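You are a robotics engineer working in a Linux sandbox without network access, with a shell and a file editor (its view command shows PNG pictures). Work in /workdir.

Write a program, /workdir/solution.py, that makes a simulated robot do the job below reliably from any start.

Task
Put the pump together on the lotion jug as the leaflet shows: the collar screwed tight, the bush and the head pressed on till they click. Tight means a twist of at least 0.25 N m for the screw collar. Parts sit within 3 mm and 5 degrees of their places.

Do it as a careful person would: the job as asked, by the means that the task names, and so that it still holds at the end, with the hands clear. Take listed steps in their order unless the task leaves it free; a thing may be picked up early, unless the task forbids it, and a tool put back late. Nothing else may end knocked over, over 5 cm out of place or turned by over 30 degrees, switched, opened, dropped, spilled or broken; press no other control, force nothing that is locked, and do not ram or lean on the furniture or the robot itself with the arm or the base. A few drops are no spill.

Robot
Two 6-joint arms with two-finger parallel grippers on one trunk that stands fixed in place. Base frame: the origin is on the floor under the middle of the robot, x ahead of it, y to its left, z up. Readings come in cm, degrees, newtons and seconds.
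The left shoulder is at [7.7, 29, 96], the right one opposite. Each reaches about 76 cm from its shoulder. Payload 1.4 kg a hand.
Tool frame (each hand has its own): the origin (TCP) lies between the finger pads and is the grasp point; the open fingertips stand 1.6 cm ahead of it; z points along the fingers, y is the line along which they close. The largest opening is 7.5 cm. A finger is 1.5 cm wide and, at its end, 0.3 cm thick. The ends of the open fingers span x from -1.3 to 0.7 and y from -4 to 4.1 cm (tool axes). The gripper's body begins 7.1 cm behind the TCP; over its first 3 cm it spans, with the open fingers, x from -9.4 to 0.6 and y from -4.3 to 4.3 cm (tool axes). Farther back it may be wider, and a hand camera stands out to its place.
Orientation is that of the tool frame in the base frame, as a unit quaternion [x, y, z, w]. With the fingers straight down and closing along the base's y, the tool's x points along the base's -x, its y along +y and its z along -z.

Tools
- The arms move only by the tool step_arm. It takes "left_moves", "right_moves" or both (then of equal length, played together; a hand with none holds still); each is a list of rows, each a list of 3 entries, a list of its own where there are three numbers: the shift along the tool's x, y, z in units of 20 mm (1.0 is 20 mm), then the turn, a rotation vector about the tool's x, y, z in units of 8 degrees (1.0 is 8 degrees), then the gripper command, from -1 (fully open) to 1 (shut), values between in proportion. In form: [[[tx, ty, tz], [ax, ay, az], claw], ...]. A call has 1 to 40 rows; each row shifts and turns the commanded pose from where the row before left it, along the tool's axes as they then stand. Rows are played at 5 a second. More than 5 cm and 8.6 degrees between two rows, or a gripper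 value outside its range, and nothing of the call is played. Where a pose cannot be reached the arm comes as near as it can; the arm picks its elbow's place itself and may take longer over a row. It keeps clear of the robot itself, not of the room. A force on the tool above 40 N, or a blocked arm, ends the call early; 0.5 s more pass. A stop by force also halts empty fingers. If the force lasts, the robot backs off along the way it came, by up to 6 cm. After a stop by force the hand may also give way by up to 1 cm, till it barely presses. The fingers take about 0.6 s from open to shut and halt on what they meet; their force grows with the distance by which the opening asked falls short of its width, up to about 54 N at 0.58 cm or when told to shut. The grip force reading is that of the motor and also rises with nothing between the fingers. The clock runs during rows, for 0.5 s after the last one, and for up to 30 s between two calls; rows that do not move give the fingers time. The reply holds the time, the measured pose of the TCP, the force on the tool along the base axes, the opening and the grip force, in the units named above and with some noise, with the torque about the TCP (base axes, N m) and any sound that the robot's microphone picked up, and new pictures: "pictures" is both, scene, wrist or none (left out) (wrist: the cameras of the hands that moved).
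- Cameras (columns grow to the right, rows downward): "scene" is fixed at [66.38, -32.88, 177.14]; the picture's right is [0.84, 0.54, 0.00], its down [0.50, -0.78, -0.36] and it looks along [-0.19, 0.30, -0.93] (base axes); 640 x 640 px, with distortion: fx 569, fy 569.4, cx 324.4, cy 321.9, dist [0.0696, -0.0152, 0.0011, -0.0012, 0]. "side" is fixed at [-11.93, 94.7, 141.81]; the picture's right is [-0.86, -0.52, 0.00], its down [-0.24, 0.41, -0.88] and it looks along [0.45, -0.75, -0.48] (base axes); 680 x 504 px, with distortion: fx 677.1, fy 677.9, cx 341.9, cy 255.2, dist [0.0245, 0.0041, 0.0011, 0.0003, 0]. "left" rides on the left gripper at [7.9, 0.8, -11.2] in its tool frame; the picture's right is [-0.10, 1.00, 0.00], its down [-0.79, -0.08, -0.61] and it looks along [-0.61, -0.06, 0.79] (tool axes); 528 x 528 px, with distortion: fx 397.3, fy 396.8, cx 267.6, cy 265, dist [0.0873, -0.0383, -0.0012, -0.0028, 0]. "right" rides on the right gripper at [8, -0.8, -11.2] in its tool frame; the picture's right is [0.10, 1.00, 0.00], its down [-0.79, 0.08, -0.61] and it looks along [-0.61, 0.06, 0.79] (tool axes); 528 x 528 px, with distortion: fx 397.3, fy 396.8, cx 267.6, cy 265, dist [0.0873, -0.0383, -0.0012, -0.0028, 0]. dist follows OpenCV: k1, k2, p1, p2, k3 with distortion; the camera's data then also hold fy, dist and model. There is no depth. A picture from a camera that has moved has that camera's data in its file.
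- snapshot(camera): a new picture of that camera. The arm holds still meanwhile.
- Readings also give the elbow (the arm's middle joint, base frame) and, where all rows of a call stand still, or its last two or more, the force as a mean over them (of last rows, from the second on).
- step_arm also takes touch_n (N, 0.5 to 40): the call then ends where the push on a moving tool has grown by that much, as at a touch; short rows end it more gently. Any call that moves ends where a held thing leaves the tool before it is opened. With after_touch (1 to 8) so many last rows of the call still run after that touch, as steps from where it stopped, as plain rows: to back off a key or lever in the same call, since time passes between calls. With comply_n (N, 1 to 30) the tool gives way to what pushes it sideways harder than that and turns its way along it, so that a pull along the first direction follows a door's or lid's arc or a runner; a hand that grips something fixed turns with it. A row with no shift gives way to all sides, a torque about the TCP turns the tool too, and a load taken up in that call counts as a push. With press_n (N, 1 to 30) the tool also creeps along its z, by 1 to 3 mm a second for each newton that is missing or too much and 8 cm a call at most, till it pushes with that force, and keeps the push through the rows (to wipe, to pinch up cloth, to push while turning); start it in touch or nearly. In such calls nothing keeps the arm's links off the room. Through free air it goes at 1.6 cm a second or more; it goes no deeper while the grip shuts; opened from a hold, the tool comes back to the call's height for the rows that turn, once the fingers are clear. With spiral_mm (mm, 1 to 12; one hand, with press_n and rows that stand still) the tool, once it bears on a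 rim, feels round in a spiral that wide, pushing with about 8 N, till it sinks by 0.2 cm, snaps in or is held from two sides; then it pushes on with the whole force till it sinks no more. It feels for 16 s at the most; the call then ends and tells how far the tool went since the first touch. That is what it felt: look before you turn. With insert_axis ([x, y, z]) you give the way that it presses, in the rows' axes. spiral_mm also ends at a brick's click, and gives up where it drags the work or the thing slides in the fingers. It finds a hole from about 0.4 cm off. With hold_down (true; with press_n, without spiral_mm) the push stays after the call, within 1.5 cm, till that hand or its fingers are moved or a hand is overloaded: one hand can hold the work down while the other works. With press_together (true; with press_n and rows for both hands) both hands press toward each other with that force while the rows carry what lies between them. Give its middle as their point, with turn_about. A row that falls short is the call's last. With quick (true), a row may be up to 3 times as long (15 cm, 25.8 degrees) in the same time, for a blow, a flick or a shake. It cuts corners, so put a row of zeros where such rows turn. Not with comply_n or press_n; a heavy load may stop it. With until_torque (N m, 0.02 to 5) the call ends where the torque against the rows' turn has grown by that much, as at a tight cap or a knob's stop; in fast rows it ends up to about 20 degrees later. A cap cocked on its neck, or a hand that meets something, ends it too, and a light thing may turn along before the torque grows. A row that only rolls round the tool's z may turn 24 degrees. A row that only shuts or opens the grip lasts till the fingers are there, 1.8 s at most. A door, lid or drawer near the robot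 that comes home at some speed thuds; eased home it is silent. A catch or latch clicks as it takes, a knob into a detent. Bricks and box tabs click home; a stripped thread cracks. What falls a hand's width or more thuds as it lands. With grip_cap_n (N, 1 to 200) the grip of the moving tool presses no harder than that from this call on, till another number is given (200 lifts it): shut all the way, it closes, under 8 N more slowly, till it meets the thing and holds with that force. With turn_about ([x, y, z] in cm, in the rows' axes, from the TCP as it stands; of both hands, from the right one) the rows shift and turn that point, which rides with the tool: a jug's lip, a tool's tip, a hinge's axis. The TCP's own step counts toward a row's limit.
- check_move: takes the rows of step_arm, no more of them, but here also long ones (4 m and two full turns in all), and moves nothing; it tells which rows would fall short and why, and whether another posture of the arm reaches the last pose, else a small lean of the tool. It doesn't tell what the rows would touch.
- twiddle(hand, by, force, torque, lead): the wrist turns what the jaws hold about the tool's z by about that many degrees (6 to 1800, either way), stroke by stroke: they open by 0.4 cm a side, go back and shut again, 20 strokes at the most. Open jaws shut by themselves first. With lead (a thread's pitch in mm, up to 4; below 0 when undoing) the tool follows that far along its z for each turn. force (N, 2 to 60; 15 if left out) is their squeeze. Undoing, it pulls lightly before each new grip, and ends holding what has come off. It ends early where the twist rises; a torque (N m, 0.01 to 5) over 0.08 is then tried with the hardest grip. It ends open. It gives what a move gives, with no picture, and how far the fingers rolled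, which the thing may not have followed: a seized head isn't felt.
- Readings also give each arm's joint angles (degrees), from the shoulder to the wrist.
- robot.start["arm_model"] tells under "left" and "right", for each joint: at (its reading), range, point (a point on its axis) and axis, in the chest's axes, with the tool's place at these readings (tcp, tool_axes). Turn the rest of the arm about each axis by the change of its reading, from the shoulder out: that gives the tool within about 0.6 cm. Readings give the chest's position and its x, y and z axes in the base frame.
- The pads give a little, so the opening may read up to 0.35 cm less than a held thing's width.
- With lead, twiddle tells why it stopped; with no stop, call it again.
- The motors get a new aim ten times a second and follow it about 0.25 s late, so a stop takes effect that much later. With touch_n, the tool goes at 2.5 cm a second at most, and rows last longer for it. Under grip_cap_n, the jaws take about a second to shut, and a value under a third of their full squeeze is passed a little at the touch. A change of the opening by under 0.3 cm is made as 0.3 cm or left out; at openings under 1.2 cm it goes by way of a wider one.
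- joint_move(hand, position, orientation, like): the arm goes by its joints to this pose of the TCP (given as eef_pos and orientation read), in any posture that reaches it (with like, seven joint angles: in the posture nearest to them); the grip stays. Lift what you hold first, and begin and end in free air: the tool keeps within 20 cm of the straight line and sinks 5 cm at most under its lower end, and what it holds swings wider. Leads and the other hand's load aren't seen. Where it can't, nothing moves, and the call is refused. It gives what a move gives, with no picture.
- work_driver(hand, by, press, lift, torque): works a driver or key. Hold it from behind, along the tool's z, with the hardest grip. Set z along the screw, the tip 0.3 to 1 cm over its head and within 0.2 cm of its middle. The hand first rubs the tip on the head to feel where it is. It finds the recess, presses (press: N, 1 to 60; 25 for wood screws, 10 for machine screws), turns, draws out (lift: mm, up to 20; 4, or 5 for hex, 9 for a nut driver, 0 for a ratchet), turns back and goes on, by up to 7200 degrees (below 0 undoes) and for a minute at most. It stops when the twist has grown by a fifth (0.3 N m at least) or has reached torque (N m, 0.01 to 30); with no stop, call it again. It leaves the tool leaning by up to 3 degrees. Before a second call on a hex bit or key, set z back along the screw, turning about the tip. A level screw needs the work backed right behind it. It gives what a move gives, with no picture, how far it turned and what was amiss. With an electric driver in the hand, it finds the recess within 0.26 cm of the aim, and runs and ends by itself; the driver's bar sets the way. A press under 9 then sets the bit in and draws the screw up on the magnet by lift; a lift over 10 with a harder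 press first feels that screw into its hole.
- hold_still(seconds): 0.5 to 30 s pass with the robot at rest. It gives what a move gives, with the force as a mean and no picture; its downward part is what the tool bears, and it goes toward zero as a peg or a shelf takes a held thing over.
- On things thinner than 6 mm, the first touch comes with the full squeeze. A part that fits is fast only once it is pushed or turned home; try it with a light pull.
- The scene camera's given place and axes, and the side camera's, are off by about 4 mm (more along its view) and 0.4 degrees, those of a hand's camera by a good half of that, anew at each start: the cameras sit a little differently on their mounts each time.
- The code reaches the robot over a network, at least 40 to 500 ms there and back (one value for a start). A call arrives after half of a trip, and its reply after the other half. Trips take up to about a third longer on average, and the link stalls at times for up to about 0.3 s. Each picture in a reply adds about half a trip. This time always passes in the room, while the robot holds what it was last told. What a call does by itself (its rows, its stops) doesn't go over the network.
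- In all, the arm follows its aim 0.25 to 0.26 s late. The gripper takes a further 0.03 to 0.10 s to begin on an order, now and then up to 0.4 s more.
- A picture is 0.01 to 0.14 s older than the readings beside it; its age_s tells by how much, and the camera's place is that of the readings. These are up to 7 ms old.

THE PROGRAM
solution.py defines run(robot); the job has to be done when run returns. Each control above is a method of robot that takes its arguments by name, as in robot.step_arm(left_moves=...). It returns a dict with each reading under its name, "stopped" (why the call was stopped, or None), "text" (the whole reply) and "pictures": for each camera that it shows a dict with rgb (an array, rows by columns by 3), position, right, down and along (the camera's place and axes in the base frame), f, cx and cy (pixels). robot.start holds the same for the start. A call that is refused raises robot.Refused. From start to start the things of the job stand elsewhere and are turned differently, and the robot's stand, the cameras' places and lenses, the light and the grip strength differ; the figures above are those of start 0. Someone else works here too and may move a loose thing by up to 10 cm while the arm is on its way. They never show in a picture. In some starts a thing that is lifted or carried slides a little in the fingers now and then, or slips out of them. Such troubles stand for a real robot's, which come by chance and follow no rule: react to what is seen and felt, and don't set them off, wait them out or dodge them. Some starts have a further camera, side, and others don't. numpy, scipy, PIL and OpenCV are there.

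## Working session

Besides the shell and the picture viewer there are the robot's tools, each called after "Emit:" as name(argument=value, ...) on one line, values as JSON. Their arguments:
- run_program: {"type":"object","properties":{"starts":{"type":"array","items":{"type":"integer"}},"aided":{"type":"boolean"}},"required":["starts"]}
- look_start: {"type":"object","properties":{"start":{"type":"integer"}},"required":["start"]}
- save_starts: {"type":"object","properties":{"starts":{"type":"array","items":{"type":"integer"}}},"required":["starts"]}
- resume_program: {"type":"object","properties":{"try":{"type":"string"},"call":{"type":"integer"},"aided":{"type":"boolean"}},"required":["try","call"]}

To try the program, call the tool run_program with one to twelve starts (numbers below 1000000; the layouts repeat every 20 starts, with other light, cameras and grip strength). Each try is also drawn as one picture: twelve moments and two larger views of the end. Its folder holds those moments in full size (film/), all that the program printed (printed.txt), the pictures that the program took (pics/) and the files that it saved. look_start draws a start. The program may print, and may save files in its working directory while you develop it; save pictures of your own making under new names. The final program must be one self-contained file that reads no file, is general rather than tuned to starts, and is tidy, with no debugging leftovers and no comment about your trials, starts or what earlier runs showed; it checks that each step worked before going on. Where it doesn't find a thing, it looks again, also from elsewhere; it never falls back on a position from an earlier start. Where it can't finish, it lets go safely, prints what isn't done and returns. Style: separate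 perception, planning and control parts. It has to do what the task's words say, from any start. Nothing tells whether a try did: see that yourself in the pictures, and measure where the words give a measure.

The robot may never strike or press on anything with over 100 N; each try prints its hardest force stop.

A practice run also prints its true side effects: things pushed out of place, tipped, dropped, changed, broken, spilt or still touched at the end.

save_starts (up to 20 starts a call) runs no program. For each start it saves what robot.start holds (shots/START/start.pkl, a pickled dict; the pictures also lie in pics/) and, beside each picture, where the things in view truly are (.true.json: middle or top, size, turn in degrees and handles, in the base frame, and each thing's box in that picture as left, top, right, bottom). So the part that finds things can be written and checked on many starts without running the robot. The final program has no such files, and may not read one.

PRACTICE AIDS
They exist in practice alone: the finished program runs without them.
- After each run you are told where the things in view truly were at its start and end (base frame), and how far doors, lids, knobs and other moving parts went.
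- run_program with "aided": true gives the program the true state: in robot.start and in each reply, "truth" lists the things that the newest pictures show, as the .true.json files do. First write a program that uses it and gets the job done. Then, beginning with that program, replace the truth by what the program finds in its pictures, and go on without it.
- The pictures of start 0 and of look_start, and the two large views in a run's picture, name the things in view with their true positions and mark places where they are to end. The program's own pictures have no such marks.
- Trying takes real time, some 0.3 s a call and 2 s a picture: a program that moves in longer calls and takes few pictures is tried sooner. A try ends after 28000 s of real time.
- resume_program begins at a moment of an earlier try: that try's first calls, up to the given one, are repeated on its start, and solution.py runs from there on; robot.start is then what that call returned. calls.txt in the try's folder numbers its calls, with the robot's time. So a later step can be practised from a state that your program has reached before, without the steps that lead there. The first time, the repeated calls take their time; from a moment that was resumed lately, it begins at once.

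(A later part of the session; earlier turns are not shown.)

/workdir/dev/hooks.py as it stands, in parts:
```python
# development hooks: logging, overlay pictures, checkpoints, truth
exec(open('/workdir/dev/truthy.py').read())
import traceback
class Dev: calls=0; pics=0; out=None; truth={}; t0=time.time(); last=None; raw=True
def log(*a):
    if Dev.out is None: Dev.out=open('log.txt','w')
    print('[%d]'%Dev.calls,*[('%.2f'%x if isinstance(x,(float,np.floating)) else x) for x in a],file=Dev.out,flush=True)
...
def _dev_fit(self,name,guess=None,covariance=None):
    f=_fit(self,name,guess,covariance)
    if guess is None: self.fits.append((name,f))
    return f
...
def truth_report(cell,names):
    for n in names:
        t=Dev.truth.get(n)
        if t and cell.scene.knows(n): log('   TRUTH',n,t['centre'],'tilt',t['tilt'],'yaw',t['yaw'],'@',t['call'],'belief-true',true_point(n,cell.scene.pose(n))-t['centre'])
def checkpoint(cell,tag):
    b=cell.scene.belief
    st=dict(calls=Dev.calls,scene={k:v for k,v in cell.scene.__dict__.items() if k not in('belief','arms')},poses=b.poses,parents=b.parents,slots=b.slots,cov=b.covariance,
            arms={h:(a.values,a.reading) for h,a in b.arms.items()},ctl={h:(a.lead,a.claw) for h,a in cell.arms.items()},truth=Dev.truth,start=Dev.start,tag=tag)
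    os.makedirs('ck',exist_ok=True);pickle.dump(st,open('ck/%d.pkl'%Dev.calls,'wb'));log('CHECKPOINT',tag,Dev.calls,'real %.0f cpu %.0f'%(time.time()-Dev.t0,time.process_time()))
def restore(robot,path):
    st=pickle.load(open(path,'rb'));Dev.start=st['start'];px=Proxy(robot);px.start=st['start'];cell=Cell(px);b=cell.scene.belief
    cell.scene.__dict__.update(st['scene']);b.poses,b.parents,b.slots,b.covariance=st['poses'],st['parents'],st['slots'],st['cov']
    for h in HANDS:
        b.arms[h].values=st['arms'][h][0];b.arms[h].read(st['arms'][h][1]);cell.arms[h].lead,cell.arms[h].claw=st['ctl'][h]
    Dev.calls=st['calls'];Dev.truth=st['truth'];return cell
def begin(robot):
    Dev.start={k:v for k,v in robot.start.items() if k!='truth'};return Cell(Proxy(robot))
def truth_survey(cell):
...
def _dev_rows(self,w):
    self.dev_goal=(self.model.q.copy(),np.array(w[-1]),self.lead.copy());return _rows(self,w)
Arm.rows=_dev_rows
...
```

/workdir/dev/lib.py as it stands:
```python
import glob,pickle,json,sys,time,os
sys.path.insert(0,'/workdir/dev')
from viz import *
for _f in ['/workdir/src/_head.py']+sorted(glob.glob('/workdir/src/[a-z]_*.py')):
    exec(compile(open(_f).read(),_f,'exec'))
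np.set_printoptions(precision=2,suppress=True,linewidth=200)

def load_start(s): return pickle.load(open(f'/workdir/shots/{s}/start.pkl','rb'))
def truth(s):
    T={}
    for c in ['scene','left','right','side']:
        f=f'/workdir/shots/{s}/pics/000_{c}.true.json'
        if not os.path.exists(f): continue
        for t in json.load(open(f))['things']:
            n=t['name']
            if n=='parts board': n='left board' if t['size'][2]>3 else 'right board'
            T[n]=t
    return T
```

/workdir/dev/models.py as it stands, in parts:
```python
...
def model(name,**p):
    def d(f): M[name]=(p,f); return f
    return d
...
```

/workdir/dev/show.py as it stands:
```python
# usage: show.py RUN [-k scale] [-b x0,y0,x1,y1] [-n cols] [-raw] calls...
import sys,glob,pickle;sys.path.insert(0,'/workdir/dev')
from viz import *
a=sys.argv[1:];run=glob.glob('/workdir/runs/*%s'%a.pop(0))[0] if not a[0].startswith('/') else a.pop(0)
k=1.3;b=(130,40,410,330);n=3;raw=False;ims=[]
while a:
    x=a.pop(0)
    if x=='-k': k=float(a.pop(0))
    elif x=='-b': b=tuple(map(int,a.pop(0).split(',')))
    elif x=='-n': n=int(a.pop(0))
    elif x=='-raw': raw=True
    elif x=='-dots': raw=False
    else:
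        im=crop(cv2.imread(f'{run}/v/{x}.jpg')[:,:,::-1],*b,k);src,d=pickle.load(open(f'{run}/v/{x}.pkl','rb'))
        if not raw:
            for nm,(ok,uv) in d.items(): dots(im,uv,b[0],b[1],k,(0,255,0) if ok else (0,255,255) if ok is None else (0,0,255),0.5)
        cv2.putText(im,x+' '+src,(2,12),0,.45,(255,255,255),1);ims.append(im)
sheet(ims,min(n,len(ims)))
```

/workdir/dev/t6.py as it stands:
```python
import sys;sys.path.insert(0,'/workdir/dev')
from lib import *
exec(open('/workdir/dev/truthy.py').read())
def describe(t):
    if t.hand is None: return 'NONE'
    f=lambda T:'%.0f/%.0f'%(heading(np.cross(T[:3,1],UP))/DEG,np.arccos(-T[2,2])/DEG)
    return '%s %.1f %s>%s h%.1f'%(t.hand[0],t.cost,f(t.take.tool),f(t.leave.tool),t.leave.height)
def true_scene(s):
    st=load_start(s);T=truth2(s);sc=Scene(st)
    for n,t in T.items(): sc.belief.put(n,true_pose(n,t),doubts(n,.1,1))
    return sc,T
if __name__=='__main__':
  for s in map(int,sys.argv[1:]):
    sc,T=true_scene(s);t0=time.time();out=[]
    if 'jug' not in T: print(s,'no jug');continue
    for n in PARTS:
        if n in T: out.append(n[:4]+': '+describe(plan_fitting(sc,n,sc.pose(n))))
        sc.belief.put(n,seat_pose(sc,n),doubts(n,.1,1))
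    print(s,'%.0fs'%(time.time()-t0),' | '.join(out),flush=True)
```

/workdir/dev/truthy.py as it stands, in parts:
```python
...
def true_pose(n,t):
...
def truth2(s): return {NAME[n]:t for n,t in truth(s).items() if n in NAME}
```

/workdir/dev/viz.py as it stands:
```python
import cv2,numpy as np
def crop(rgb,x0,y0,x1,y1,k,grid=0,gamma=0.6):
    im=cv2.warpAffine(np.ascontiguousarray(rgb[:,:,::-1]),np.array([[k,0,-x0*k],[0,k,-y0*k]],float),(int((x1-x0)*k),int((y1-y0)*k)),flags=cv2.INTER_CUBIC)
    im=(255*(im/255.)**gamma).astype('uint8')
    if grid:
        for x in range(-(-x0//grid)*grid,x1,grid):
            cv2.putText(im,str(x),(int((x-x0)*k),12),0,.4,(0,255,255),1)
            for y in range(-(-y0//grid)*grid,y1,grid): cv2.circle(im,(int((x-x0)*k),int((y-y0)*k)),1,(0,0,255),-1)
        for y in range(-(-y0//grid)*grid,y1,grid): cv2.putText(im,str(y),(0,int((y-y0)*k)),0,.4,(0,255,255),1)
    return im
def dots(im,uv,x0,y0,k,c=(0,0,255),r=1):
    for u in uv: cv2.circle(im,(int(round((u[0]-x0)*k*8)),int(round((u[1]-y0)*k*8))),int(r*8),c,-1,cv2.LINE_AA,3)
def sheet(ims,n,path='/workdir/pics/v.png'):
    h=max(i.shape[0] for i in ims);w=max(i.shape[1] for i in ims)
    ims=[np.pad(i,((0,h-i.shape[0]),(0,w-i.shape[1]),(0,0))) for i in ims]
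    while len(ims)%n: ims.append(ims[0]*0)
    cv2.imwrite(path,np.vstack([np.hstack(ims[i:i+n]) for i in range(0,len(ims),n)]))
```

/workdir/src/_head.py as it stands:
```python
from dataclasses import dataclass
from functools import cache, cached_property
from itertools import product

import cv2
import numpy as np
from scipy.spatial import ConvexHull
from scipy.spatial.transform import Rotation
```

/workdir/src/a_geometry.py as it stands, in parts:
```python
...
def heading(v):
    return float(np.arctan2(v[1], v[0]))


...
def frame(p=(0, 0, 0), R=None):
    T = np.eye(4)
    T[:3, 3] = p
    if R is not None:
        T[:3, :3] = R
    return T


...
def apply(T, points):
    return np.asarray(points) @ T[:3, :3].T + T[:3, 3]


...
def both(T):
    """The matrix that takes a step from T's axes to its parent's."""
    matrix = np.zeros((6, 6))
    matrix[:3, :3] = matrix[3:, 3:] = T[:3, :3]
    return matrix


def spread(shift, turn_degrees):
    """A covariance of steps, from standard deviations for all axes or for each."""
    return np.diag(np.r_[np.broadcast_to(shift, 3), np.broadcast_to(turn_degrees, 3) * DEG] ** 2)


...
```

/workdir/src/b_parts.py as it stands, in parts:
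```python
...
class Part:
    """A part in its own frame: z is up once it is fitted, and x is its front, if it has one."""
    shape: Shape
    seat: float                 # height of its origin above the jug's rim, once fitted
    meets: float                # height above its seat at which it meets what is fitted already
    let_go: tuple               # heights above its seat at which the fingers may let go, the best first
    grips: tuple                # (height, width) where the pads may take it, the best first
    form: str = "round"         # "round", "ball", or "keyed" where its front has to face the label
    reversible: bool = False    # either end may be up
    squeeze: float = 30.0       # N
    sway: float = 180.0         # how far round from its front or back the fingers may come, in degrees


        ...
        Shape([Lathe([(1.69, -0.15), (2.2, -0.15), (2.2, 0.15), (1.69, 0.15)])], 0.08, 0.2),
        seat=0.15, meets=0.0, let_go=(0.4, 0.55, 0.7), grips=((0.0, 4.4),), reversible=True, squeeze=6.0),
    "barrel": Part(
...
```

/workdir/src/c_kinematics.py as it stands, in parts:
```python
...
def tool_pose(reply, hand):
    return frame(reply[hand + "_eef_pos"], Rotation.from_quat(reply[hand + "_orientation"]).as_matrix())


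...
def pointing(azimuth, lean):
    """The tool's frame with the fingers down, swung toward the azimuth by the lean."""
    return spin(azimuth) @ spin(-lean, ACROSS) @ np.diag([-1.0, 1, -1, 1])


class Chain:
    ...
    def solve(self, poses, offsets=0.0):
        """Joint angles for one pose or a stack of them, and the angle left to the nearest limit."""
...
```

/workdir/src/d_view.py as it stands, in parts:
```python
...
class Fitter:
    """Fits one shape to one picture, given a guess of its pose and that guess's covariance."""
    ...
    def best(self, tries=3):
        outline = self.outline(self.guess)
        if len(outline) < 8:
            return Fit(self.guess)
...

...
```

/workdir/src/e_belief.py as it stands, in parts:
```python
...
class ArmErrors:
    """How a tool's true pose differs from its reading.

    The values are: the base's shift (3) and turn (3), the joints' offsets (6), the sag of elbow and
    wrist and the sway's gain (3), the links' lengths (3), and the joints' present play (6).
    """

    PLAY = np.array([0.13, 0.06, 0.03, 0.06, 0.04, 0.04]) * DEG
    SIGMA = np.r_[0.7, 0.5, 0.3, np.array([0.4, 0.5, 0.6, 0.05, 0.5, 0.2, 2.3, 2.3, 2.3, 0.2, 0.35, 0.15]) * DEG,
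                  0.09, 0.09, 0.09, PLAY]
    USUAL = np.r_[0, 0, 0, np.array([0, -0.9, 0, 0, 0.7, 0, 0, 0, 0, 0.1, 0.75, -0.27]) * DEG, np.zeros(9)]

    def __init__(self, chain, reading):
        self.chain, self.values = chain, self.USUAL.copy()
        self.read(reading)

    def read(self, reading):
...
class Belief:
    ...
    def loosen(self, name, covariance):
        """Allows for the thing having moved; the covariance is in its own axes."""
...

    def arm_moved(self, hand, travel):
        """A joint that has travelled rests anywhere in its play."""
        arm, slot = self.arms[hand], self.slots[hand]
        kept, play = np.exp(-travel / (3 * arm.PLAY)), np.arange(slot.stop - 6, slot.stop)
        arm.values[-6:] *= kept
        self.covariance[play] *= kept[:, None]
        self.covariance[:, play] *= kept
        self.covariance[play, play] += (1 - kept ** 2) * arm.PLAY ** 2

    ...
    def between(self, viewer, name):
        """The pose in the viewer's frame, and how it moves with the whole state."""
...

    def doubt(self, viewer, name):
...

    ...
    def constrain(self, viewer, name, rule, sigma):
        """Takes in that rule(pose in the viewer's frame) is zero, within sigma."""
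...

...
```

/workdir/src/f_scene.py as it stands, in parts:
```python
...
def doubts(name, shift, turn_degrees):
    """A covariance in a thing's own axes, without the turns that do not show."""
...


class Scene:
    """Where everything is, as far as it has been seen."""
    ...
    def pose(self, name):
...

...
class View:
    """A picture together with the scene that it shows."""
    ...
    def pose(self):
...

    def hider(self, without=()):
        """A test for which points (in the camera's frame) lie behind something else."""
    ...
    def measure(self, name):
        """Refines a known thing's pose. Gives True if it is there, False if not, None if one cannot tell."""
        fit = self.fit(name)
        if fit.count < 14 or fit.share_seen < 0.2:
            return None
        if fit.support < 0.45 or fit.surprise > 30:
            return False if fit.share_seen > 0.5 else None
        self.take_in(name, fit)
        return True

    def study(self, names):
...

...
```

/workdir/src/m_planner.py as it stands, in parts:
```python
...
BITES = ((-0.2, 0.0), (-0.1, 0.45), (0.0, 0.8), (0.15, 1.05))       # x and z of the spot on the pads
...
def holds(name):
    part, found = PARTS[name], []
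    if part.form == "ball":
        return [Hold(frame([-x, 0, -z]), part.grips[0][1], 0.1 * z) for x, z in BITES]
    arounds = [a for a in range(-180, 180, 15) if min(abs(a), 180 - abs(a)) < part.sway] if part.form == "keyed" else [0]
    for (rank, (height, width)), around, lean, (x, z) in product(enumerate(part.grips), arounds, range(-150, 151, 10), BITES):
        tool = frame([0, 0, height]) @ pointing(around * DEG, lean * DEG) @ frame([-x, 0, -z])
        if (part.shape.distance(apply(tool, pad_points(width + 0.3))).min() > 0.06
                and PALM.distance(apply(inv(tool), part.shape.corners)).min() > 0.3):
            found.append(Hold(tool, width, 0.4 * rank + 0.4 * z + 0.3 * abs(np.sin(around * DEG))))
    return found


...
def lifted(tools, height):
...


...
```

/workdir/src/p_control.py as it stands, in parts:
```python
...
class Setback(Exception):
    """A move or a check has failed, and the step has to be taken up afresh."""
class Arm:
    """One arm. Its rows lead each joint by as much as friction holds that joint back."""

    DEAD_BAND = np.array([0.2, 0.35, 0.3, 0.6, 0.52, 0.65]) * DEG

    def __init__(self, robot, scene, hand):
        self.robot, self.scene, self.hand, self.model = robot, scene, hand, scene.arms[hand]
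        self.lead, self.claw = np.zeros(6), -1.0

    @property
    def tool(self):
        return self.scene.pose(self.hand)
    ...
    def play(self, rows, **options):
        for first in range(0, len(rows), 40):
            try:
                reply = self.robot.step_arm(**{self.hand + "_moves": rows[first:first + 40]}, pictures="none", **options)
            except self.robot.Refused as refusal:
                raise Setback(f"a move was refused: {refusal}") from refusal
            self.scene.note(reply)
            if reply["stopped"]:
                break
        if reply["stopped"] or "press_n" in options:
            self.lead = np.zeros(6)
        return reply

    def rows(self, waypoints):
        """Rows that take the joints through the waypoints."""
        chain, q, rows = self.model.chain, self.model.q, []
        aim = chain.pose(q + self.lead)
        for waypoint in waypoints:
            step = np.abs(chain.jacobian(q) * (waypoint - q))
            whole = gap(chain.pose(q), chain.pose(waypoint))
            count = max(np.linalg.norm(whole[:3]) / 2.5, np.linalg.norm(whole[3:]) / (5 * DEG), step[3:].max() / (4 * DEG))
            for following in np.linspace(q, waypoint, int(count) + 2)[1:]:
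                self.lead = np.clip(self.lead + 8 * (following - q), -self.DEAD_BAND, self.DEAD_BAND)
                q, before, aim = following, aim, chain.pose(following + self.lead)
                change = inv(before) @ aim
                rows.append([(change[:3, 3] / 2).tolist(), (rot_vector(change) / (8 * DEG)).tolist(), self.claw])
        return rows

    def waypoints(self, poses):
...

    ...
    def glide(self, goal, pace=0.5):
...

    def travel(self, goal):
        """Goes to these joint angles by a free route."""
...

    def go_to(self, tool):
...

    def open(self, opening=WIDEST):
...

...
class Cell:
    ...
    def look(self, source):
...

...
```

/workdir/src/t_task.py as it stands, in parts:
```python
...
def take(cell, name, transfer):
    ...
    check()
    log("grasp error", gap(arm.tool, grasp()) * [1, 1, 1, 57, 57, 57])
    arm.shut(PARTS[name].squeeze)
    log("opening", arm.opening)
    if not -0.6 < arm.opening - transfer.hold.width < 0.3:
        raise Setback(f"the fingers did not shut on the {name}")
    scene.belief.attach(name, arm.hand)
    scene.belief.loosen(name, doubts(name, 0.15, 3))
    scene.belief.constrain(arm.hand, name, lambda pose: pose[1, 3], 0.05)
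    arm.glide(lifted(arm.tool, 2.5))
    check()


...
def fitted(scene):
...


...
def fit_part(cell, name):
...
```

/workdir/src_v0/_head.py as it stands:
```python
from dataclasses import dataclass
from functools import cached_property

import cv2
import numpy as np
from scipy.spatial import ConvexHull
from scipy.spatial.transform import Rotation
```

```bash
cd /workdir && cat > dev/t7.py <<'EOF'
import sys;sys.path.insert(0,'/workdir/dev')
from lib import *
def load_all(p):
    out=[]
    with open(p,'rb') as f:
        while True:
            try: out.append(pickle.load(f))
            except EOFError: return out
if __name__=='__main__':
    run=sys.argv[1];s=int(run.split('start')[1]);st=load_start(s);sc=Scene(st)
    cmd={h:tool_pose(st,h) for h in HANDS}
    for call,h,(q0,goal,lead0),lead,q,rows,o,stop in load_all(f'/workdir/runs/{run}/moves.pkl'):
        ch=sc.arms[h].chain;qs=[ch.solve(cmd[h])[0]]
        for t,w,c in rows: cmd[h]=cmd[h]@frame(np.array(t)*2,rot(np.array(w)*8*DEG));qs.append(ch.solve(cmd[h])[0])
        qs=np.array(qs)/DEG
        print(call,h[0],'dcmd',qs[-1]-qs[0],'last',qs[-3]-qs[-4],'cmd-q',qs[-1]-q/DEG)
EOF
OMP_NUM_THREADS=1 python dev/t7.py 010_start0; python dev/show.py 010_start0 -n 2 -k 1.0 -b 0,0,528,380 22 24
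```

```text
1 l dcmd [-62.32 -13.87  16.06 -12.26  -3.52 -47.13] last [-3.88 -0.84  0.99 -0.73 -0.19 -2.9 ] cmd-q [ 0.16  0.02 -0.37 -0.11 -0.1  -0.14]
2 r dcmd [ -3.13  -5.66   6.18 -11.2   -3.43  12.34] last [-0.73 -1.33  1.47 -2.65 -0.73  2.92] cmd-q [-0.05 -0.19  0.21 -0.65 -0.28  0.51]
6 l dcmd [ 71.16  41.09 -45.76  -5.44   2.83  18.9 ] last [ 3.73  2.12 -2.42 -0.26  0.09  0.94] cmd-q [ 0.02  0.07 -0.14 -0.19  0.44  0.54]
8 l dcmd [-26.98 -19.31  49.84 -26.28   0.97  -1.79] last [-2.66 -1.88  4.94 -2.63  0.1  -0.06] cmd-q [-0.2   0.46 -0.47 -0.44  0.29 -0.45]
10 l dcmd [-44.22 -22.18  -4.04  32.33  -3.56 -17.46] last [-3.67 -1.87 -0.28  2.6  -0.2  -1.44] cmd-q [ 0.02  0.14 -0.16  0.15 -0.33 -0.46]
11 r dcmd [ 66.13  39.02 -43.75  -0.15   3.    17.32] last [ 3.66  2.11 -2.36 -0.03  0.11  0.97] cmd-q [-0.06 -0.1   0.19  0.06  0.3   0.43]
13 r dcmd [-33.84 -22.3   54.54 -33.09  -1.68  -2.43] last [-2.8  -1.82  4.49 -2.72 -0.06 -0.11] cmd-q [-0.19 -0.2   0.29 -0.9  -0.29 -0.72]
15 r dcmd [-33.18 -17.95 -10.47  33.23  -2.91 -17.63] last [-3.32 -1.8  -0.98  3.2  -0.29 -1.76] cmd-q [-0.24 -0.18 -0.14  0.35 -0.35 -0.69]
17 l dcmd [ 59.44  24.03  18.62 -52.17   8.83  34.57] last [ 3.7   1.43  1.15 -3.19  0.48  2.1 ] cmd-q [-0.1   0.6  -0.44 -0.2   0.41  0.42]
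19 l dcmd [-0.72  4.03 -1.18 -3.72 -1.21 -1.85] last [-0.06  0.82 -0.15 -0.72 -0.03 -0.11] cmd-q [-0.11 -0.02  0.3  -1.02 -0.28 -0.33]
21 l dcmd [-0.04  2.71  1.28 -3.61  1.11  1.55] last [-0.01  0.46  0.1  -0.59  0.19  0.04] cmd-q [-0.09  0.31  0.16 -0.63  0.65  0.61]
23 l dcmd [-0.13  1.74 -1.48 -0.96 -0.6  -1.8 ] last [-0.03  0.35 -0.18 -0.19 -0.12 -0.1 ] cmd-q [-0.3   0.18 -0.14 -0.41  0.03 -0.88]
```

View /workdir/pics/v.png

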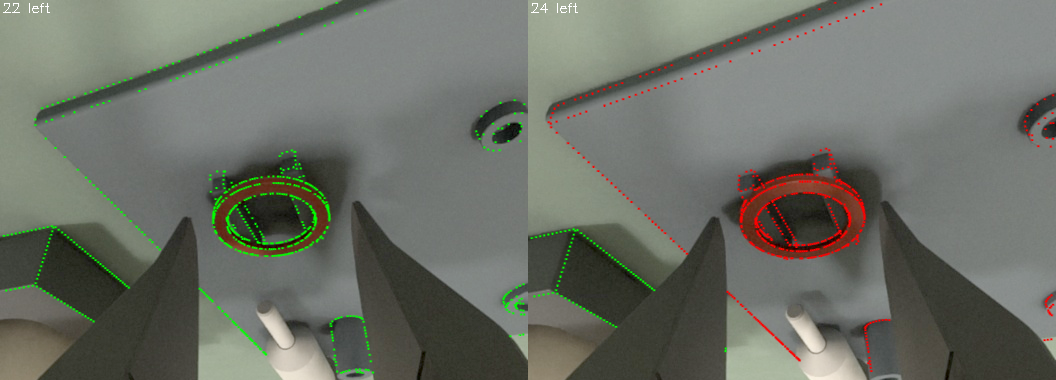

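```bash
cd /workdir && ls runs/010_start0/pics | tail -8; tail -3 runs/010_start0/replies.txt | cut -c1-420; cat > /tmp/a.py <<'EOF'
import sys;sys.path.insert(0,'/workdir/dev')
from lib import *
exec(open('/workdir/dev/truthy.py').read())
from PIL import Image
T=truth2(0);st=load_start(0);sc=Scene(st)
for n,t in T.items(): sc.belief.put(n,true_pose(n,t),doubts(n,.1,1))
for f in sorted(glob.glob('/workdir/runs/010_start0/pics/0*_left.json'))[-4:]:
    d=json.load(open(f));d['rgb']=np.array(Image.open(f.replace('json','png')).convert('RGB'))
    v=View(sc,'left',d);P=v.picture.told_pose
    fit=Fitter(v.picture,v.picture.edges,SHAPES['left board'],inv(P)@sc.pose('left board'),spread(.7,3),v.hider(['left board'])).best(6)
    C=sc.pose('left board')@inv(fit.pose)
    print(f[-13:],d.get('age_s'),P[:3,3],'%.2f'%fit.support,gap(P,C)*[1,1,1,57,57,57],sc.arms['left'].q/DEG)
EOF
OMP_NUM_THREADS=1 python /tmp/a.py
```

```text
023_left.json
023_left.png
026_left.json
026_left.png
028_left.json
028_left.png
030_left.json
030_left.png
[19] step_arm {'left_moves': 7, 'pictures': 'none'} time: 39.7 | left_eef_pos: [39.78, 14.16, 79.26] | left_orientation: [0.09, 0.98, -0.018, 0.176] | left_force: [-2.6, 0.3, 1.0] | left_mean force: [-2.73, 1.06, 0.77] | left_ft_torque: [0.04, 0.01, 0.01] | left_grip_width: 5.9 | left_grasp_force: 0.1 | left_joint angles: [25.7, 26.7, 0.0, 117.2, 16.3, 95.2, 14.4] | left_elbow: [18.49, 24.01, 119.61] | right_eef_pos:
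[21] step_arm {'left_moves': 8, 'pictures': 'none'} time: 42.0 | left_eef_pos: [39.75, 14.22, 77.52] | left_orientation: [0.084, 0.98, -0.018, 0.178] | left_force: [0.3, -1.2, 1.3] | left_mean force: [-0.04, -0.02, 1.2] | left_ft_torque: [-0.01, 0.01, -0.01] | left_grip_width: 5.9 | left_grasp_force: 0.0 | left_joint angles: [25.7, 29.2, 0.0, 118.4, 12.5, 95.3, 15.0] | left_elbow: [19.39, 23.6, 119.09] | right_eef_po
[23] step_arm {'left_moves': 7, 'pictures': 'none'} time: 44.1 | left_eef_pos: [40.4, 13.88, 76.91] | left_orientation: [0.087, 0.979, -0.019, 0.182] | left_force: [-2.3, 1.0, 0.9] | left_mean force: [-2.27, 1.54, 0.87] | left_ft_torque: [-0.02, 0.05, 0.0] | left_grip_width: 5.9 | left_grasp_force: 0.1 | left_joint angles: [25.8, 31.0, 0.0, 117.3, 11.3, 95.3, 14.6] | left_elbow: [19.99, 23.19, 118.6] | right_eef_pos:
023_left.json 0.031 [27.37 17.1  88.91] 0.69 [ 0.13 -0.03  0.1   0.49  0.47 -0.23] [ 26.43  22.08 118.85  19.47  95.58  15.5 ]
026_left.json 0.041 [28.66 17.02 87.07] 0.53 [ 0.07 -0.13  0.03  0.59  0.41 -0.24] [ 25.74  26.68 117.03  16.48  95.17  14.43]
028_left.json 0.019 [28.59 16.96 85.29] 0.58 [ 0.14 -0.1   0.09  0.47  0.57 -0.46] [ 25.66  29.14 118.32  12.63  95.32  15.06]
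030_left.json 0.019 [29.21 16.72 84.6 ] 0.50 [ 0.14  0.06  0.19  0.45  0.85 -0.41] [ 25.75  30.99 117.12  11.48  95.29  14.61]
```

```bash
cd /workdir && python - <<'EOF'
p='/workdir/src/p_control.py';s=open(p).read()
s=s.replace('''        self.lead, self.claw = np.zeros(6), -1.0
''','''        self.aim, self.claw = self.model.q, -1.0
''')
s=s.replace('''            self.lead = np.zeros(6)
        return reply''','''            self.aim = self.model.q
        return reply''')
s=s.replace('''        aim = chain.pose(q + self.lead)
''','''        lead = self.aim - q
''')
s=s.replace('''                self.lead = np.clip(self.lead + 8 * (following - q), -self.DEAD_BAND, self.DEAD_BAND)
                q, before, aim = following, aim, chain.pose(following + self.lead)
                change = inv(before) @ aim
''','''                pull = np.minimum(1, np.abs(following - q) / (0.25 * self.DEAD_BAND))
                lead = lead + pull * (np.sign(following - q) * self.DEAD_BAND - lead)
                change = inv(chain.pose(self.aim)) @ chain.pose(following + lead)
                q, self.aim = following, following + lead
''')
s=s.replace('''        if reply["stopped"]:
            raise Setback(reply["stopped"])
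''','''        if reply["stopped"]:
            raise Setback(reply["stopped"])
        miss = waypoints[-1] - self.model.q
        self.aim = self.model.q + np.clip(self.aim - self.model.q - 0.3 * miss, -1.4 * self.DEAD_BAND, 1.4 * self.DEAD_BAND)
''')
s=s.replace("[0.2, 0.35, 0.3, 0.6, 0.52, 0.65]","[0.16, 0.25, 0.22, 0.45, 0.42, 0.56]")
open(p,'w').write(s)
p='/workdir/src/e_belief.py';s=open(p).read()
s=s.replace("[0.13, 0.06, 0.03, 0.06, 0.04, 0.04]","[0.15, 0.08, 0.07, 0.12, 0.08, 0.08]")
s=s.replace('''        """A joint that has travelled rests anywhere in its play."""''','''        """Once the arm has moved, each joint rests anywhere in its play."""''')
s=s.replace("np.exp(-travel / (3 * arm.PLAY)), np.arange","np.exp(-(travel + 0.15 * travel.max()) / (3 * arm.PLAY)), np.arange")
open(p,'w').write(s)
p='/workdir/src/f_scene.py';s=open(p).read()
s=s.replace('''        if fit.support < 0.45 or fit.surprise > 30:
            return False if fit.share_seen > 0.5 else None
''','''        if name in PARTS and (fit.support < 0.45 or fit.surprise > 20):
            slack = doubts(name, 0.3, 5)
            guess = self.belief.between(self.camera, name)[0]
            again = self.fit(name, guess, self.belief.doubt(self.camera, name) + both(guess) @ slack @ both(guess).T)
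            if again.support > 0.55 and again.surprise < 20:
                self.belief.loosen(name, slack)
                fit = again
        if fit.support < 0.45 or fit.surprise > 30:
            return False if fit.share_seen > 0.5 else None
''')
open(p,'w').write(s)
p='/workdir/dev/hooks.py';s=open(p).read()
s=s.replace("(a.lead,a.claw)","(a.aim,a.claw)").replace("cell.arms[h].lead","cell.arms[h].aim").replace("self.lead.copy()","self.aim.copy()")
s=s.replace("    if guess is None: self.fits.append((name,f))","    self.fits.append((name,f))")
open(p,'w').write(s)
EOF
cat > solution.py <<'EOF'
exec(open('/workdir/dev/lib.py').read());exec(compile(open('/workdir/dev/hooks.py').read(),'hooks','exec'))
def run(robot):
    try:
        cell=begin(robot);truth_survey(cell);checkpoint(cell,'survey')
        def shut(self,sq):
            for w in (4.7,4.4,4.1,3.8):
                self.open(w);log('open',w,self.opening,Dev.last[self.hand+'_grasp_force']);cell.look(self.hand).study(['gasket'])
            self.glide(lifted(self.tool,2));cell.look(self.hand).study(['gasket']);log(self.opening,Dev.truth['gasket'])
            raise Exception('end')
        Arm.shut=shut
        fit_part(cell,'gasket')
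    except Exception: log(traceback.format_exc())
EOF
```

```text
(no output)
```

Emit:
run_program(starts=[0], aided=true)

```text
start 0: the program ran to its end; ended at 51 s after 34 calls; force stops 0; side effects: none; picture: runs/011_start0/film.png
truly, at the start (base frame, cm): neck gasket middle [40.5, 14.1, 75.7], turned -87.0 degrees; pump barrel middle [53.3, 12.4, 76.5], turned 94.0 degrees; steel ball middle [49.6, 34.1, 75.5], turned -85.0 degrees; pump spring middle [34.6, 32.7, 77.0], turned -92.0 degrees; pump piston middle [44.9, 29.1, 78.3], turned 63.0 degrees; blue ball middle [36.7, -37.3, 75.4], turned -35.0 degrees; lock clip middle [62.8, -36.6, 75.0], turned 19.0 degrees; guide bush middle [47.0, -24.0, 75.7], turned 98.0 degrees; screw collar middle [53.6, -18.5, 75.9], turned 55.0 degrees; pump head middle [43.3, -40.1, 76.2], turned -123.0 degrees; parts board middle [47.0, 21.5, 76.1], turned -87.0 degrees; lotion jug middle [47.5, -3.0, 80.9], turned -90.0 degrees; jug holder middle [47.5, -3.0, 75.5], turned -90.0 degrees; parts board middle [45.4, -29.6, 75.0], turned -83.0 degrees
truly, at the end (base frame, cm): neck gasket middle [40.6, 14.0, 75.7], turned -87.0 degrees; pump barrel middle [53.2, 12.9, 76.5], turned 94.0 degrees; steel ball middle [49.6, 34.0, 75.5], turned -85.0 degrees; pump spring middle [34.6, 32.6, 77.0], turned -92.0 degrees; pump piston middle [44.9, 29.0, 78.3], turned 63.0 degrees; blue ball middle [36.7, -37.3, 75.4], turned -35.0 degrees; lock clip middle [62.8, -36.6, 75.0], turned 19.0 degrees; guide bush middle [47.0, -24.0, 75.7], turned 98.0 degrees; screw collar middle [53.6, -18.5, 75.9], turned 55.0 degrees; pump head middle [43.3, -40.1, 76.2], turned -123.0 degrees; parts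 board middle [47.0, 21.4, 76.1], turned -87.0 degrees; lotion jug middle [47.5, -3.0, 80.9], turned -90.0 degrees; jug holder middle [47.5, -3.0, 75.5], turned -90.0 degrees; parts board middle [45.4, -29.6, 75.0], turned -83.0 degrees; leaflet middle [84.5, 3.0, 87.3], turned -83.0 degrees
```

```bash
cd /workdir/runs/011_start0 && tail -n +17 log.txt | cut -c1-220 | head -32; cd /workdir;  python dev/show.py 011_start0 -n 5 -k 1.3 -b 180,130,370,300 -raw 26 28 30 32 34
```

```text
[15] gasket l 1.0 -10/20>-40/20 h0.6 w4.4
[17]   move l 18 dq [ 59.95  22.9   19.35 -51.64   8.01  34.25] err [ 0.02 -0.06  0.45  0.1  -0.15 -0.11] xyz [-0.32  0.11 -0.17] F [-0.7  0.1  1.5]
[18]   look left holder 0.59/2/151, left board 0.66/1/320, gasket 0.87/3/320
[19]   move l 8 dq [-0.43  4.67 -0.52 -4.67 -0.04 -0.44] err [-0.1   0.49 -0.43  0.16 -0.03 -0.08] xyz [ 0.11  0.02 -0.14] F [-2.8  0.8  1.5]
[20]   look left holder 0.60/1/118, left board 0.65/2/320, gasket 0.90/2/320
[21]   move l 8 dq [-0.33  2.72  0.08 -3.14 -0.1  -0.21] err [-0.12  0.25  0.02  0.31  0.01 -0.33] xyz [-0.16  0.2  -0.18] F [-2.7  0.7  1.2]
[22]   look left holder 0.64/0/81, left board 0.63/1/320, gasket 0.84/1/320
[23]   move l 6 dq [ 0.04  1.27 -0.17 -1.75 -0.06  0.26] err [ 0.14  0.14 -0.43  0.24 -0.03  0.21] xyz [ 0.1  -0.18  0.06] F [-2.1  0.9  1.8]
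[24]   look left holder 0.71/2/79, left board 0.58/2/320, gasket 0.84/2/320
[24] grasp error [-0.23  0.08 -0.1   0.09  0.05 -0.22]
[25] open 4.70 4.69 0.20
[26]   look left gasket 0.81/2/320
[27] open 4.40 4.40 0.10
[28]   look left gasket 0.75/3/320
[29] open 4.10 3.94 0.70
[30]   look left gasket 0.52/6/320
[31] open 3.80 3.67 1.30
[32]   look left gasket! 0.35/0/320, gasket! 0.54/4/320
[33]   move l 7 dq [-0.01 -3.   -1.06  4.06 -0.   -0.01] err [-0.15  0.02  0.05 -0.25 -0.35 -0.02] xyz [ 0.06 -0.03 -0.02] F [ 0.5 -0.8 -1.8]
[34]   look left gasket 0.89/6/320
[34] 3.66 {'name': 'neck gasket', 'centre': [40.6, 14.0, 75.7], 'size': [4.4, 4.4, 0.3], 'yaw': -87.0, 'tilt': 0, 'foot_top_z': [75.6, 75.9], 'call': 34}
[34] Traceback (most recent call last):
  File "solution.py", line 11, in run
    fit_part(cell,'gasket')
    ~~~~~~~~^^^^^^^^^^^^^^^
  File "/workdir/src/t_task.py", line 139, in fit_part
    take(cell, name, transfer)
    ~~~~^^^^^^^^^^^^^^^^^^^^^^
  File "/workdir/src/t_task.py", line 43, in take
    arm.shut(PARTS[name].squeeze)
    ~~~~~~~~^^^^^^^^^^^^^^^^^^^^^
  File "solution.py", line 9, in shut
```

View /workdir/pics/v.png

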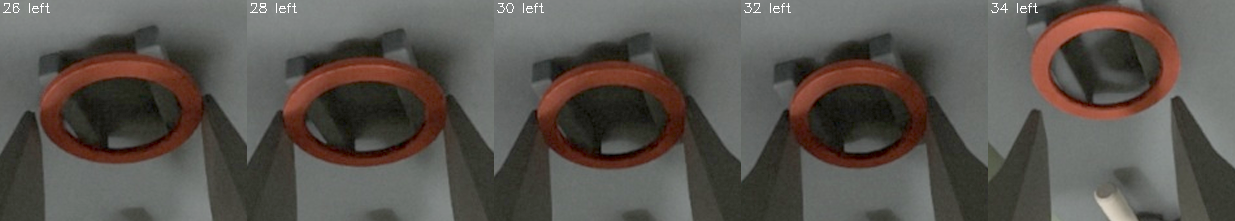

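```bash
cd /workdir && grep '^\[33\]' runs/011_start0/replies.txt | cut -c1-330; cat > solution.py <<'EOF'
exec(open('/workdir/dev/lib.py').read());exec(compile(open('/workdir/dev/hooks.py').read(),'hooks','exec'))
def run(robot):
    try:
        cell=restore(robot,'/workdir/runs/011_start0/ck/15.pkl');Dev.raw=False
        arm=cell.arms['left'];sc=cell.scene
        yaw=heading(sc.pose('left board')[:3,0])
        def look(): cell.look('left').study(['left board','gasket']);log('   ',arm.opening,Dev.last['left_grasp_force'],Dev.truth['gasket']['centre'],Dev.truth['gasket']['tilt'])
        for tag,az,lean,y,depth,op,cl in [('across',0,0,0,.7,5.6,3.9),('across20',0,20,0,.7,5.6,3.6),('wall between',-90,0,1.93,.45,1.8,None),('wall side',0,20,1.93,.05,1.8,None)]:
            log(tag)
            def goal():
                T=frame(sc.pose('gasket')[:3,3])@pointing(yaw+az*DEG,lean*DEG)@frame([-.13,y,-1.46])
                low=apply(T,[(0.67,0,1.46),(-.41,0,1.46)])[:,2].min()
                return lifted(T,sc.pose('gasket')[2,3]-depth-low)
            arm.open(op);arm.go_to(lifted(goal(),4));look();arm.glide(lifted(goal(),1.2));look();arm.glide(goal(),.2);look();arm.glide(goal(),.2)
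            log('err',gap(arm.tool,goal())*[1,1,1,57,57,57])
            arm.open(cl) if cl else arm.shut(8)
            look();g=arm.tool;arm.glide(lifted(g,2),.2);look();log('^^ lifted');arm.glide(g,.2);arm.open(op);arm.glide(lifted(g,3));sc.belief.loosen('gasket',doubts('gasket',.3,2));look()
    except Exception: log(traceback.format_exc())
EOF
```

```text
[33] step_arm {'left_moves': 7, 'pictures': 'none'} time: 51.3 | left_eef_pos: [40.54, 13.9, 78.9] | left_orientation: [0.083, 0.979, -0.021, 0.183] | left_force: [0.5, -0.8, -1.8] | left_mean force: [0.23, -0.31, -2.19] | left_ft_torque: [0.01, -0.05, 0.03] | left_grip_width: 3.66 | left_grasp_force: 0.0 | left_joint angles: [2
```

Emit:
resume_program(try="011_start0", call=15, aided=true)

```text
start 0: the program ran to its end; ended at 127 s after 64 calls; force stops 0; side effects: none; picture: runs/012_start0/film.png
truly, at the start (base frame, cm): neck gasket middle [40.5, 14.1, 75.7], turned -87.0 degrees; pump barrel middle [53.3, 12.4, 76.5], turned 94.0 degrees; steel ball middle [49.6, 34.1, 75.5], turned -85.0 degrees; pump spring middle [34.6, 32.7, 77.0], turned -92.0 degrees; pump piston middle [44.9, 29.1, 78.3], turned 63.0 degrees; blue ball middle [36.7, -37.3, 75.4], turned -35.0 degrees; lock clip middle [62.8, -36.6, 75.0], turned 19.0 degrees; guide bush middle [47.0, -24.0, 75.7], turned 98.0 degrees; screw collar middle [53.6, -18.5, 75.9], turned 55.0 degrees; pump head middle [43.3, -40.1, 76.2], turned -123.0 degrees; parts board middle [47.0, 21.5, 76.1], turned -87.0 degrees; lotion jug middle [47.5, -3.0, 80.9], turned -90.0 degrees; jug holder middle [47.5, -3.0, 75.5], turned -90.0 degrees; parts board middle [45.4, -29.6, 75.0], turned -83.0 degrees
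truly, at the end (base frame, cm): neck gasket middle [40.7, 13.6, 75.7], turned -98.0 degrees; pump barrel middle [53.3, 11.8, 76.5], turned 94.0 degrees; steel ball middle [49.6, 34.1, 75.5], turned -85.0 degrees; pump spring middle [34.6, 32.7, 77.0], turned -92.0 degrees; pump piston middle [44.9, 29.1, 78.3], turned 63.0 degrees; blue ball middle [36.7, -37.3, 75.4], turned -35.0 degrees; lock clip middle [62.8, -36.6, 75.0], turned 19.0 degrees; guide bush middle [47.0, -24.0, 75.7], turned 98.0 degrees; screw collar middle [53.6, -18.5, 75.9], turned 55.0 degrees; pump head middle [43.3, -40.1, 76.2], turned -123.0 degrees; parts board middle [47.1, 21.5, 76.1], turned -87.0 degrees; lotion jug middle [47.5, -3.0, 80.9], turned -90.0 degrees; jug holder middle [47.5, -3.0, 75.5], turned -90.0 degrees; parts board middle [45.4, -29.6, 75.0], turned -83.0 degrees; leaflet middle [84.5, 3.0, 87.3], turned -83.0 degrees
```

```bash
cd /workdir/runs/012* && pwd && grep -v look log.txt | cut -c1-160
```

```text
/workdir/runs/012_start0
[15] across
[18]     5.59 0.20 [40.5, 14.1, 75.7] 0
[20]     5.59 0.00 [40.5, 14.1, 75.7] 0
[22]     5.59 0.00 [40.5, 14.1, 75.7] 0
[23] err [ 0.06  0.01  0.06  0.15 -0.1   0.  ]
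[25]     3.93 0.40 [40.5, 14.2, 75.7] 0
[27]     3.89 0.10 [40.5, 14.2, 75.7] 0
[27] ^^ lifted
[31]     5.59 0.10 [40.5, 14.2, 75.7] 0
[31] across20
[34]     5.59 0.00 [40.5, 14.2, 75.7] 0
[36]     5.59 0.00 [40.5, 14.2, 75.7] 0
[38]     5.59 0.10 [40.5, 14.2, 75.7] 0
[39] err [-0.12 -0.07 -0.07  0.18  0.06  0.08]
[41]     3.60 0.60 [40.5, 14.2, 75.7] 0
[43]     3.60 0.10 [40.9, 14.1, 75.7] 0
[43] ^^ lifted
[47]     5.59 0.00 [40.9, 14.1, 75.7] 0
[47] wall between
[50]     1.80 0.10 [40.9, 14.1, 75.7] 0
[52]     1.80 0.00 [40.9, 14.1, 75.7] 0
[54]     1.80 0.10 [40.9, 14.1, 75.7] 0
[55] err [-0.05 -0.05  0.   -0.04 -0.04 -0.25]
[57]     0.63 34.20 [41.0, 13.8, 75.8] 0
[59]     0.63 34.50 [40.9, 13.9, 77.6] 0
[59] ^^ lifted
[63]     1.84 0.10 [41.0, 13.8, 75.7] 0
[63] wall side
[66]     1.84 0.10 [41.0, 13.8, 75.7] 0
[68]     1.84 0.10 [41.0, 13.8, 75.7] 0
[70]     1.84 0.10 [41.0, 13.8, 75.7] 0
[71] err [-0.09  0.21 -0.09  0.13  0.32  0.17]
[73]     0.42 9.10 [40.8, 13.7, 75.7] 0
[75]     0.42 9.40 [40.8, 13.6, 77.8] 0
[75] ^^ lifted
[79]     1.82 0.00 [40.7, 13.6, 75.7] 0
```

```bash
cd /workdir && python dev/show.py 012_start0 -n 4 -k 1.2 -b 150,130,390,310 -raw 54 57 59 63 70 73 75 79; grep -E '^\[(57|59|73|75)\]' runs/012_start0/log.txt
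```

```text
[57]   look left left board 0.72/2/208, gasket 0.22/0/320, gasket 0.82/1/320
[57]     0.63 34.20 [41.0, 13.8, 75.8] 0
[59]   look left left board 0.75/0/255, gasket! 0.17/1/320, gasket! 0.86/29/320
[59]     0.63 34.50 [40.9, 13.9, 77.6] 0
[59] ^^ lifted
[73]   look left left board 0.66/3/320, gasket 0.21/1/320, gasket 0.89/1/320
[73]     0.42 9.10 [40.8, 13.7, 75.7] 0
[75]   look left left board 0.72/2/320, gasket! 0.05/1/320, gasket! 0.48/22/320
[75]     0.42 9.40 [40.8, 13.6, 77.8] 0
[75] ^^ lifted
```

View /workdir/pics/v.png

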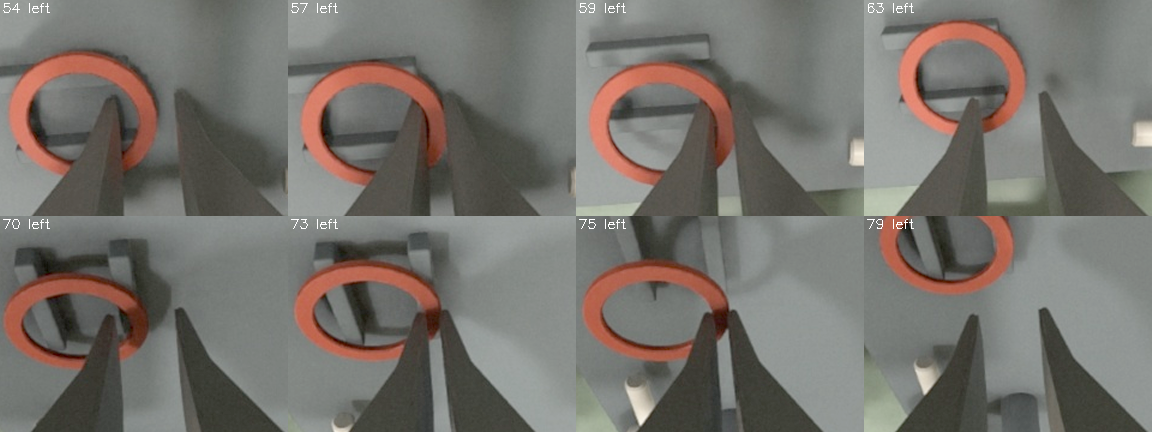

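```bash
cd /workdir
python - <<'EOF'
p='/workdir/src/b_parts.py';s=open(p).read()
s=s.replace('''    sway: float = 180.0 ''','''    wall: float = 0.0           # where it is to be taken by its wall: how far that is from its axis
    sway: float = 180.0 ''')
s=s.replace("grips=((0.0, 4.4),), reversible=True, squeeze=6.0)","grips=((0.0, 0.6),), reversible=True, squeeze=12.0, wall=1.9)")
open(p,'w').write(s)
p='/workdir/src/m_planner.py';s=open(p).read()
s=s.replace('''    for (rank, (height, width)), around, lean, (x, z) in product(enumerate(part.grips), arounds, range(-150, 151, 10), BITES):
        tool = frame([0, 0, height]) @ pointing(around * DEG, lean * DEG) @ frame([-x, 0, -z])
''','''    options = product(enumerate(part.grips), arounds, range(-150, 151, 10), BITES, {part.wall, -part.wall})
    for (rank, (height, width)), around, lean, (x, z), y in options:
        tool = frame([0, 0, height]) @ pointing(around * DEG, lean * DEG) @ frame([-x, y, -z])
''')
open(p,'w').write(s)
p='/workdir/src/t_task.py';s=open(p).read()
s=s.replace('''    scene.belief.constrain(arm.hand, name, lambda pose: pose[1, 3], 0.05)
''','''    scene.belief.constrain(arm.hand, name, lambda pose: pose[1, 3] - (inv(transfer.take.tool) @ planned)[1, 3], 0.06)
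''')
open(p,'w').write(s)
EOF
cat > solution.py <<'EOF'
exec(open('/workdir/dev/lib.py').read());exec(compile(open('/workdir/dev/hooks.py').read(),'hooks','exec'))
def run(robot):
    try:
        cell=begin(robot);truth_survey(cell);checkpoint(cell,'survey')
        for n in ['gasket','barrel','steel ball','spring','piston']:
            fit_part(cell,n);truth_report(cell,fitted(cell.scene));checkpoint(cell,n)
    except Exception: log(traceback.format_exc())
EOF
OMP_NUM_THREADS=1 python dev/t6.py 0 2 6 10 13 14 | cut -c1-80
```

```text
0 5s gask: r 1.2 90/20>30/20 h0.6 | barr: l 5.1 2/21>-0/90 h3.4 | stee: l 0.3 10
2 5s gask: r 1.2 90/20>50/20 h0.6 | barr: l 3.1 -59/12>-60/80 h3.4 | stee: l 0.3
6 4s gask: l 1.5 -100/20>-40/20 h0.6 | barr: l 2.7 15/4>-40/80 h3.4 | stee: l 0.
10 5s gask: r 1.0 80/20>40/20 h0.6 | barr: l 4.1 -30/0>-0/90 h4.0 | stee: l 0.3 
13 4s gask: l 1.3 70/20>-30/20 h0.6 | barr: l 3.2 34/11>-20/80 h3.4 | stee: l 0.
14 4s gask: l 1.4 -90/20>-40/20 h0.6 | barr: l 4.8 38/10>-0/90 h3.4 | stee: l 0.
```

Emit:
run_program(starts=[6], aided=true)

```text
start 6: the program ran to its end; ended at 412 s after 239 calls; force stops 0; side effects: none; picture: runs/013_start6/film.png
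truly, at the start (base frame, cm): neck gasket middle [36.0, 24.0, 75.7], turned -97.0 degrees; pump barrel middle [44.1, 28.6, 76.5], turned 105.0 degrees; steel ball middle [54.5, 27.8, 75.5], turned 71.0 degrees; pump spring middle [36.0, 29.4, 77.0], turned -79.0 degrees; pump piston middle [52.3, 18.9, 78.3], turned -106.0 degrees; blue ball middle [37.2, -40.5, 75.4], turned -159.0 degrees; lock clip middle [46.2, -31.6, 75.8], turned 147.0 degrees; guide bush middle [40.6, -20.0, 75.3], turned 119.0 degrees; screw collar middle [50.0, -19.8, 75.8], turned -69.0 degrees; pump head middle [54.7, -28.1, 76.2], turned -88.0 degrees; lotion jug middle [42.5, -3.0, 80.9], turned -90.0 degrees; jug holder middle [42.5, -3.0, 75.5], turned -90.0 degrees; parts board middle [48.3, -33.3, 75.0], turned -86.0 degrees; parts board middle [43.8, 30.1, 76.1], turned -97.0 degrees
truly, at the end (base frame, cm): neck gasket middle [42.5, -3.0, 86.8], turned -47.0 degrees; pump barrel middle [42.5, -3.0, 82.2], turned 68.0 degrees; steel ball middle [42.5, -3.0, 81.2], turned 73.0 degrees; pump spring middle [42.5, -2.9, 83.4], turned -117.0 degrees; pump piston middle [42.4, -2.9, 89.2], turned -137.0 degrees; blue ball middle [37.2, -40.5, 75.4], turned -159.0 degrees; lock clip middle [46.2, -31.6, 75.8], turned 147.0 degrees; guide bush middle [40.6, -20.0, 75.3], turned 119.0 degrees; screw collar middle [50.0, -19.8, 75.8], turned -69.0 degrees; pump head middle [54.7, -28.1, 76.2], turned -88.0 degrees; lotion jug middle [42.6, -3.1, 80.9], turned -90.0 degrees; jug holder middle [42.5, -3.0, 75.5], turned -90.0 degrees; parts board middle [48.3, -33.3, 75.0], turned -86.0 degrees; parts board middle [43.8, 30.1, 76.1], turned -97.0 degrees; leaflet middle [78.0, 0.6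, 87.3], turned -95.0 degrees
```

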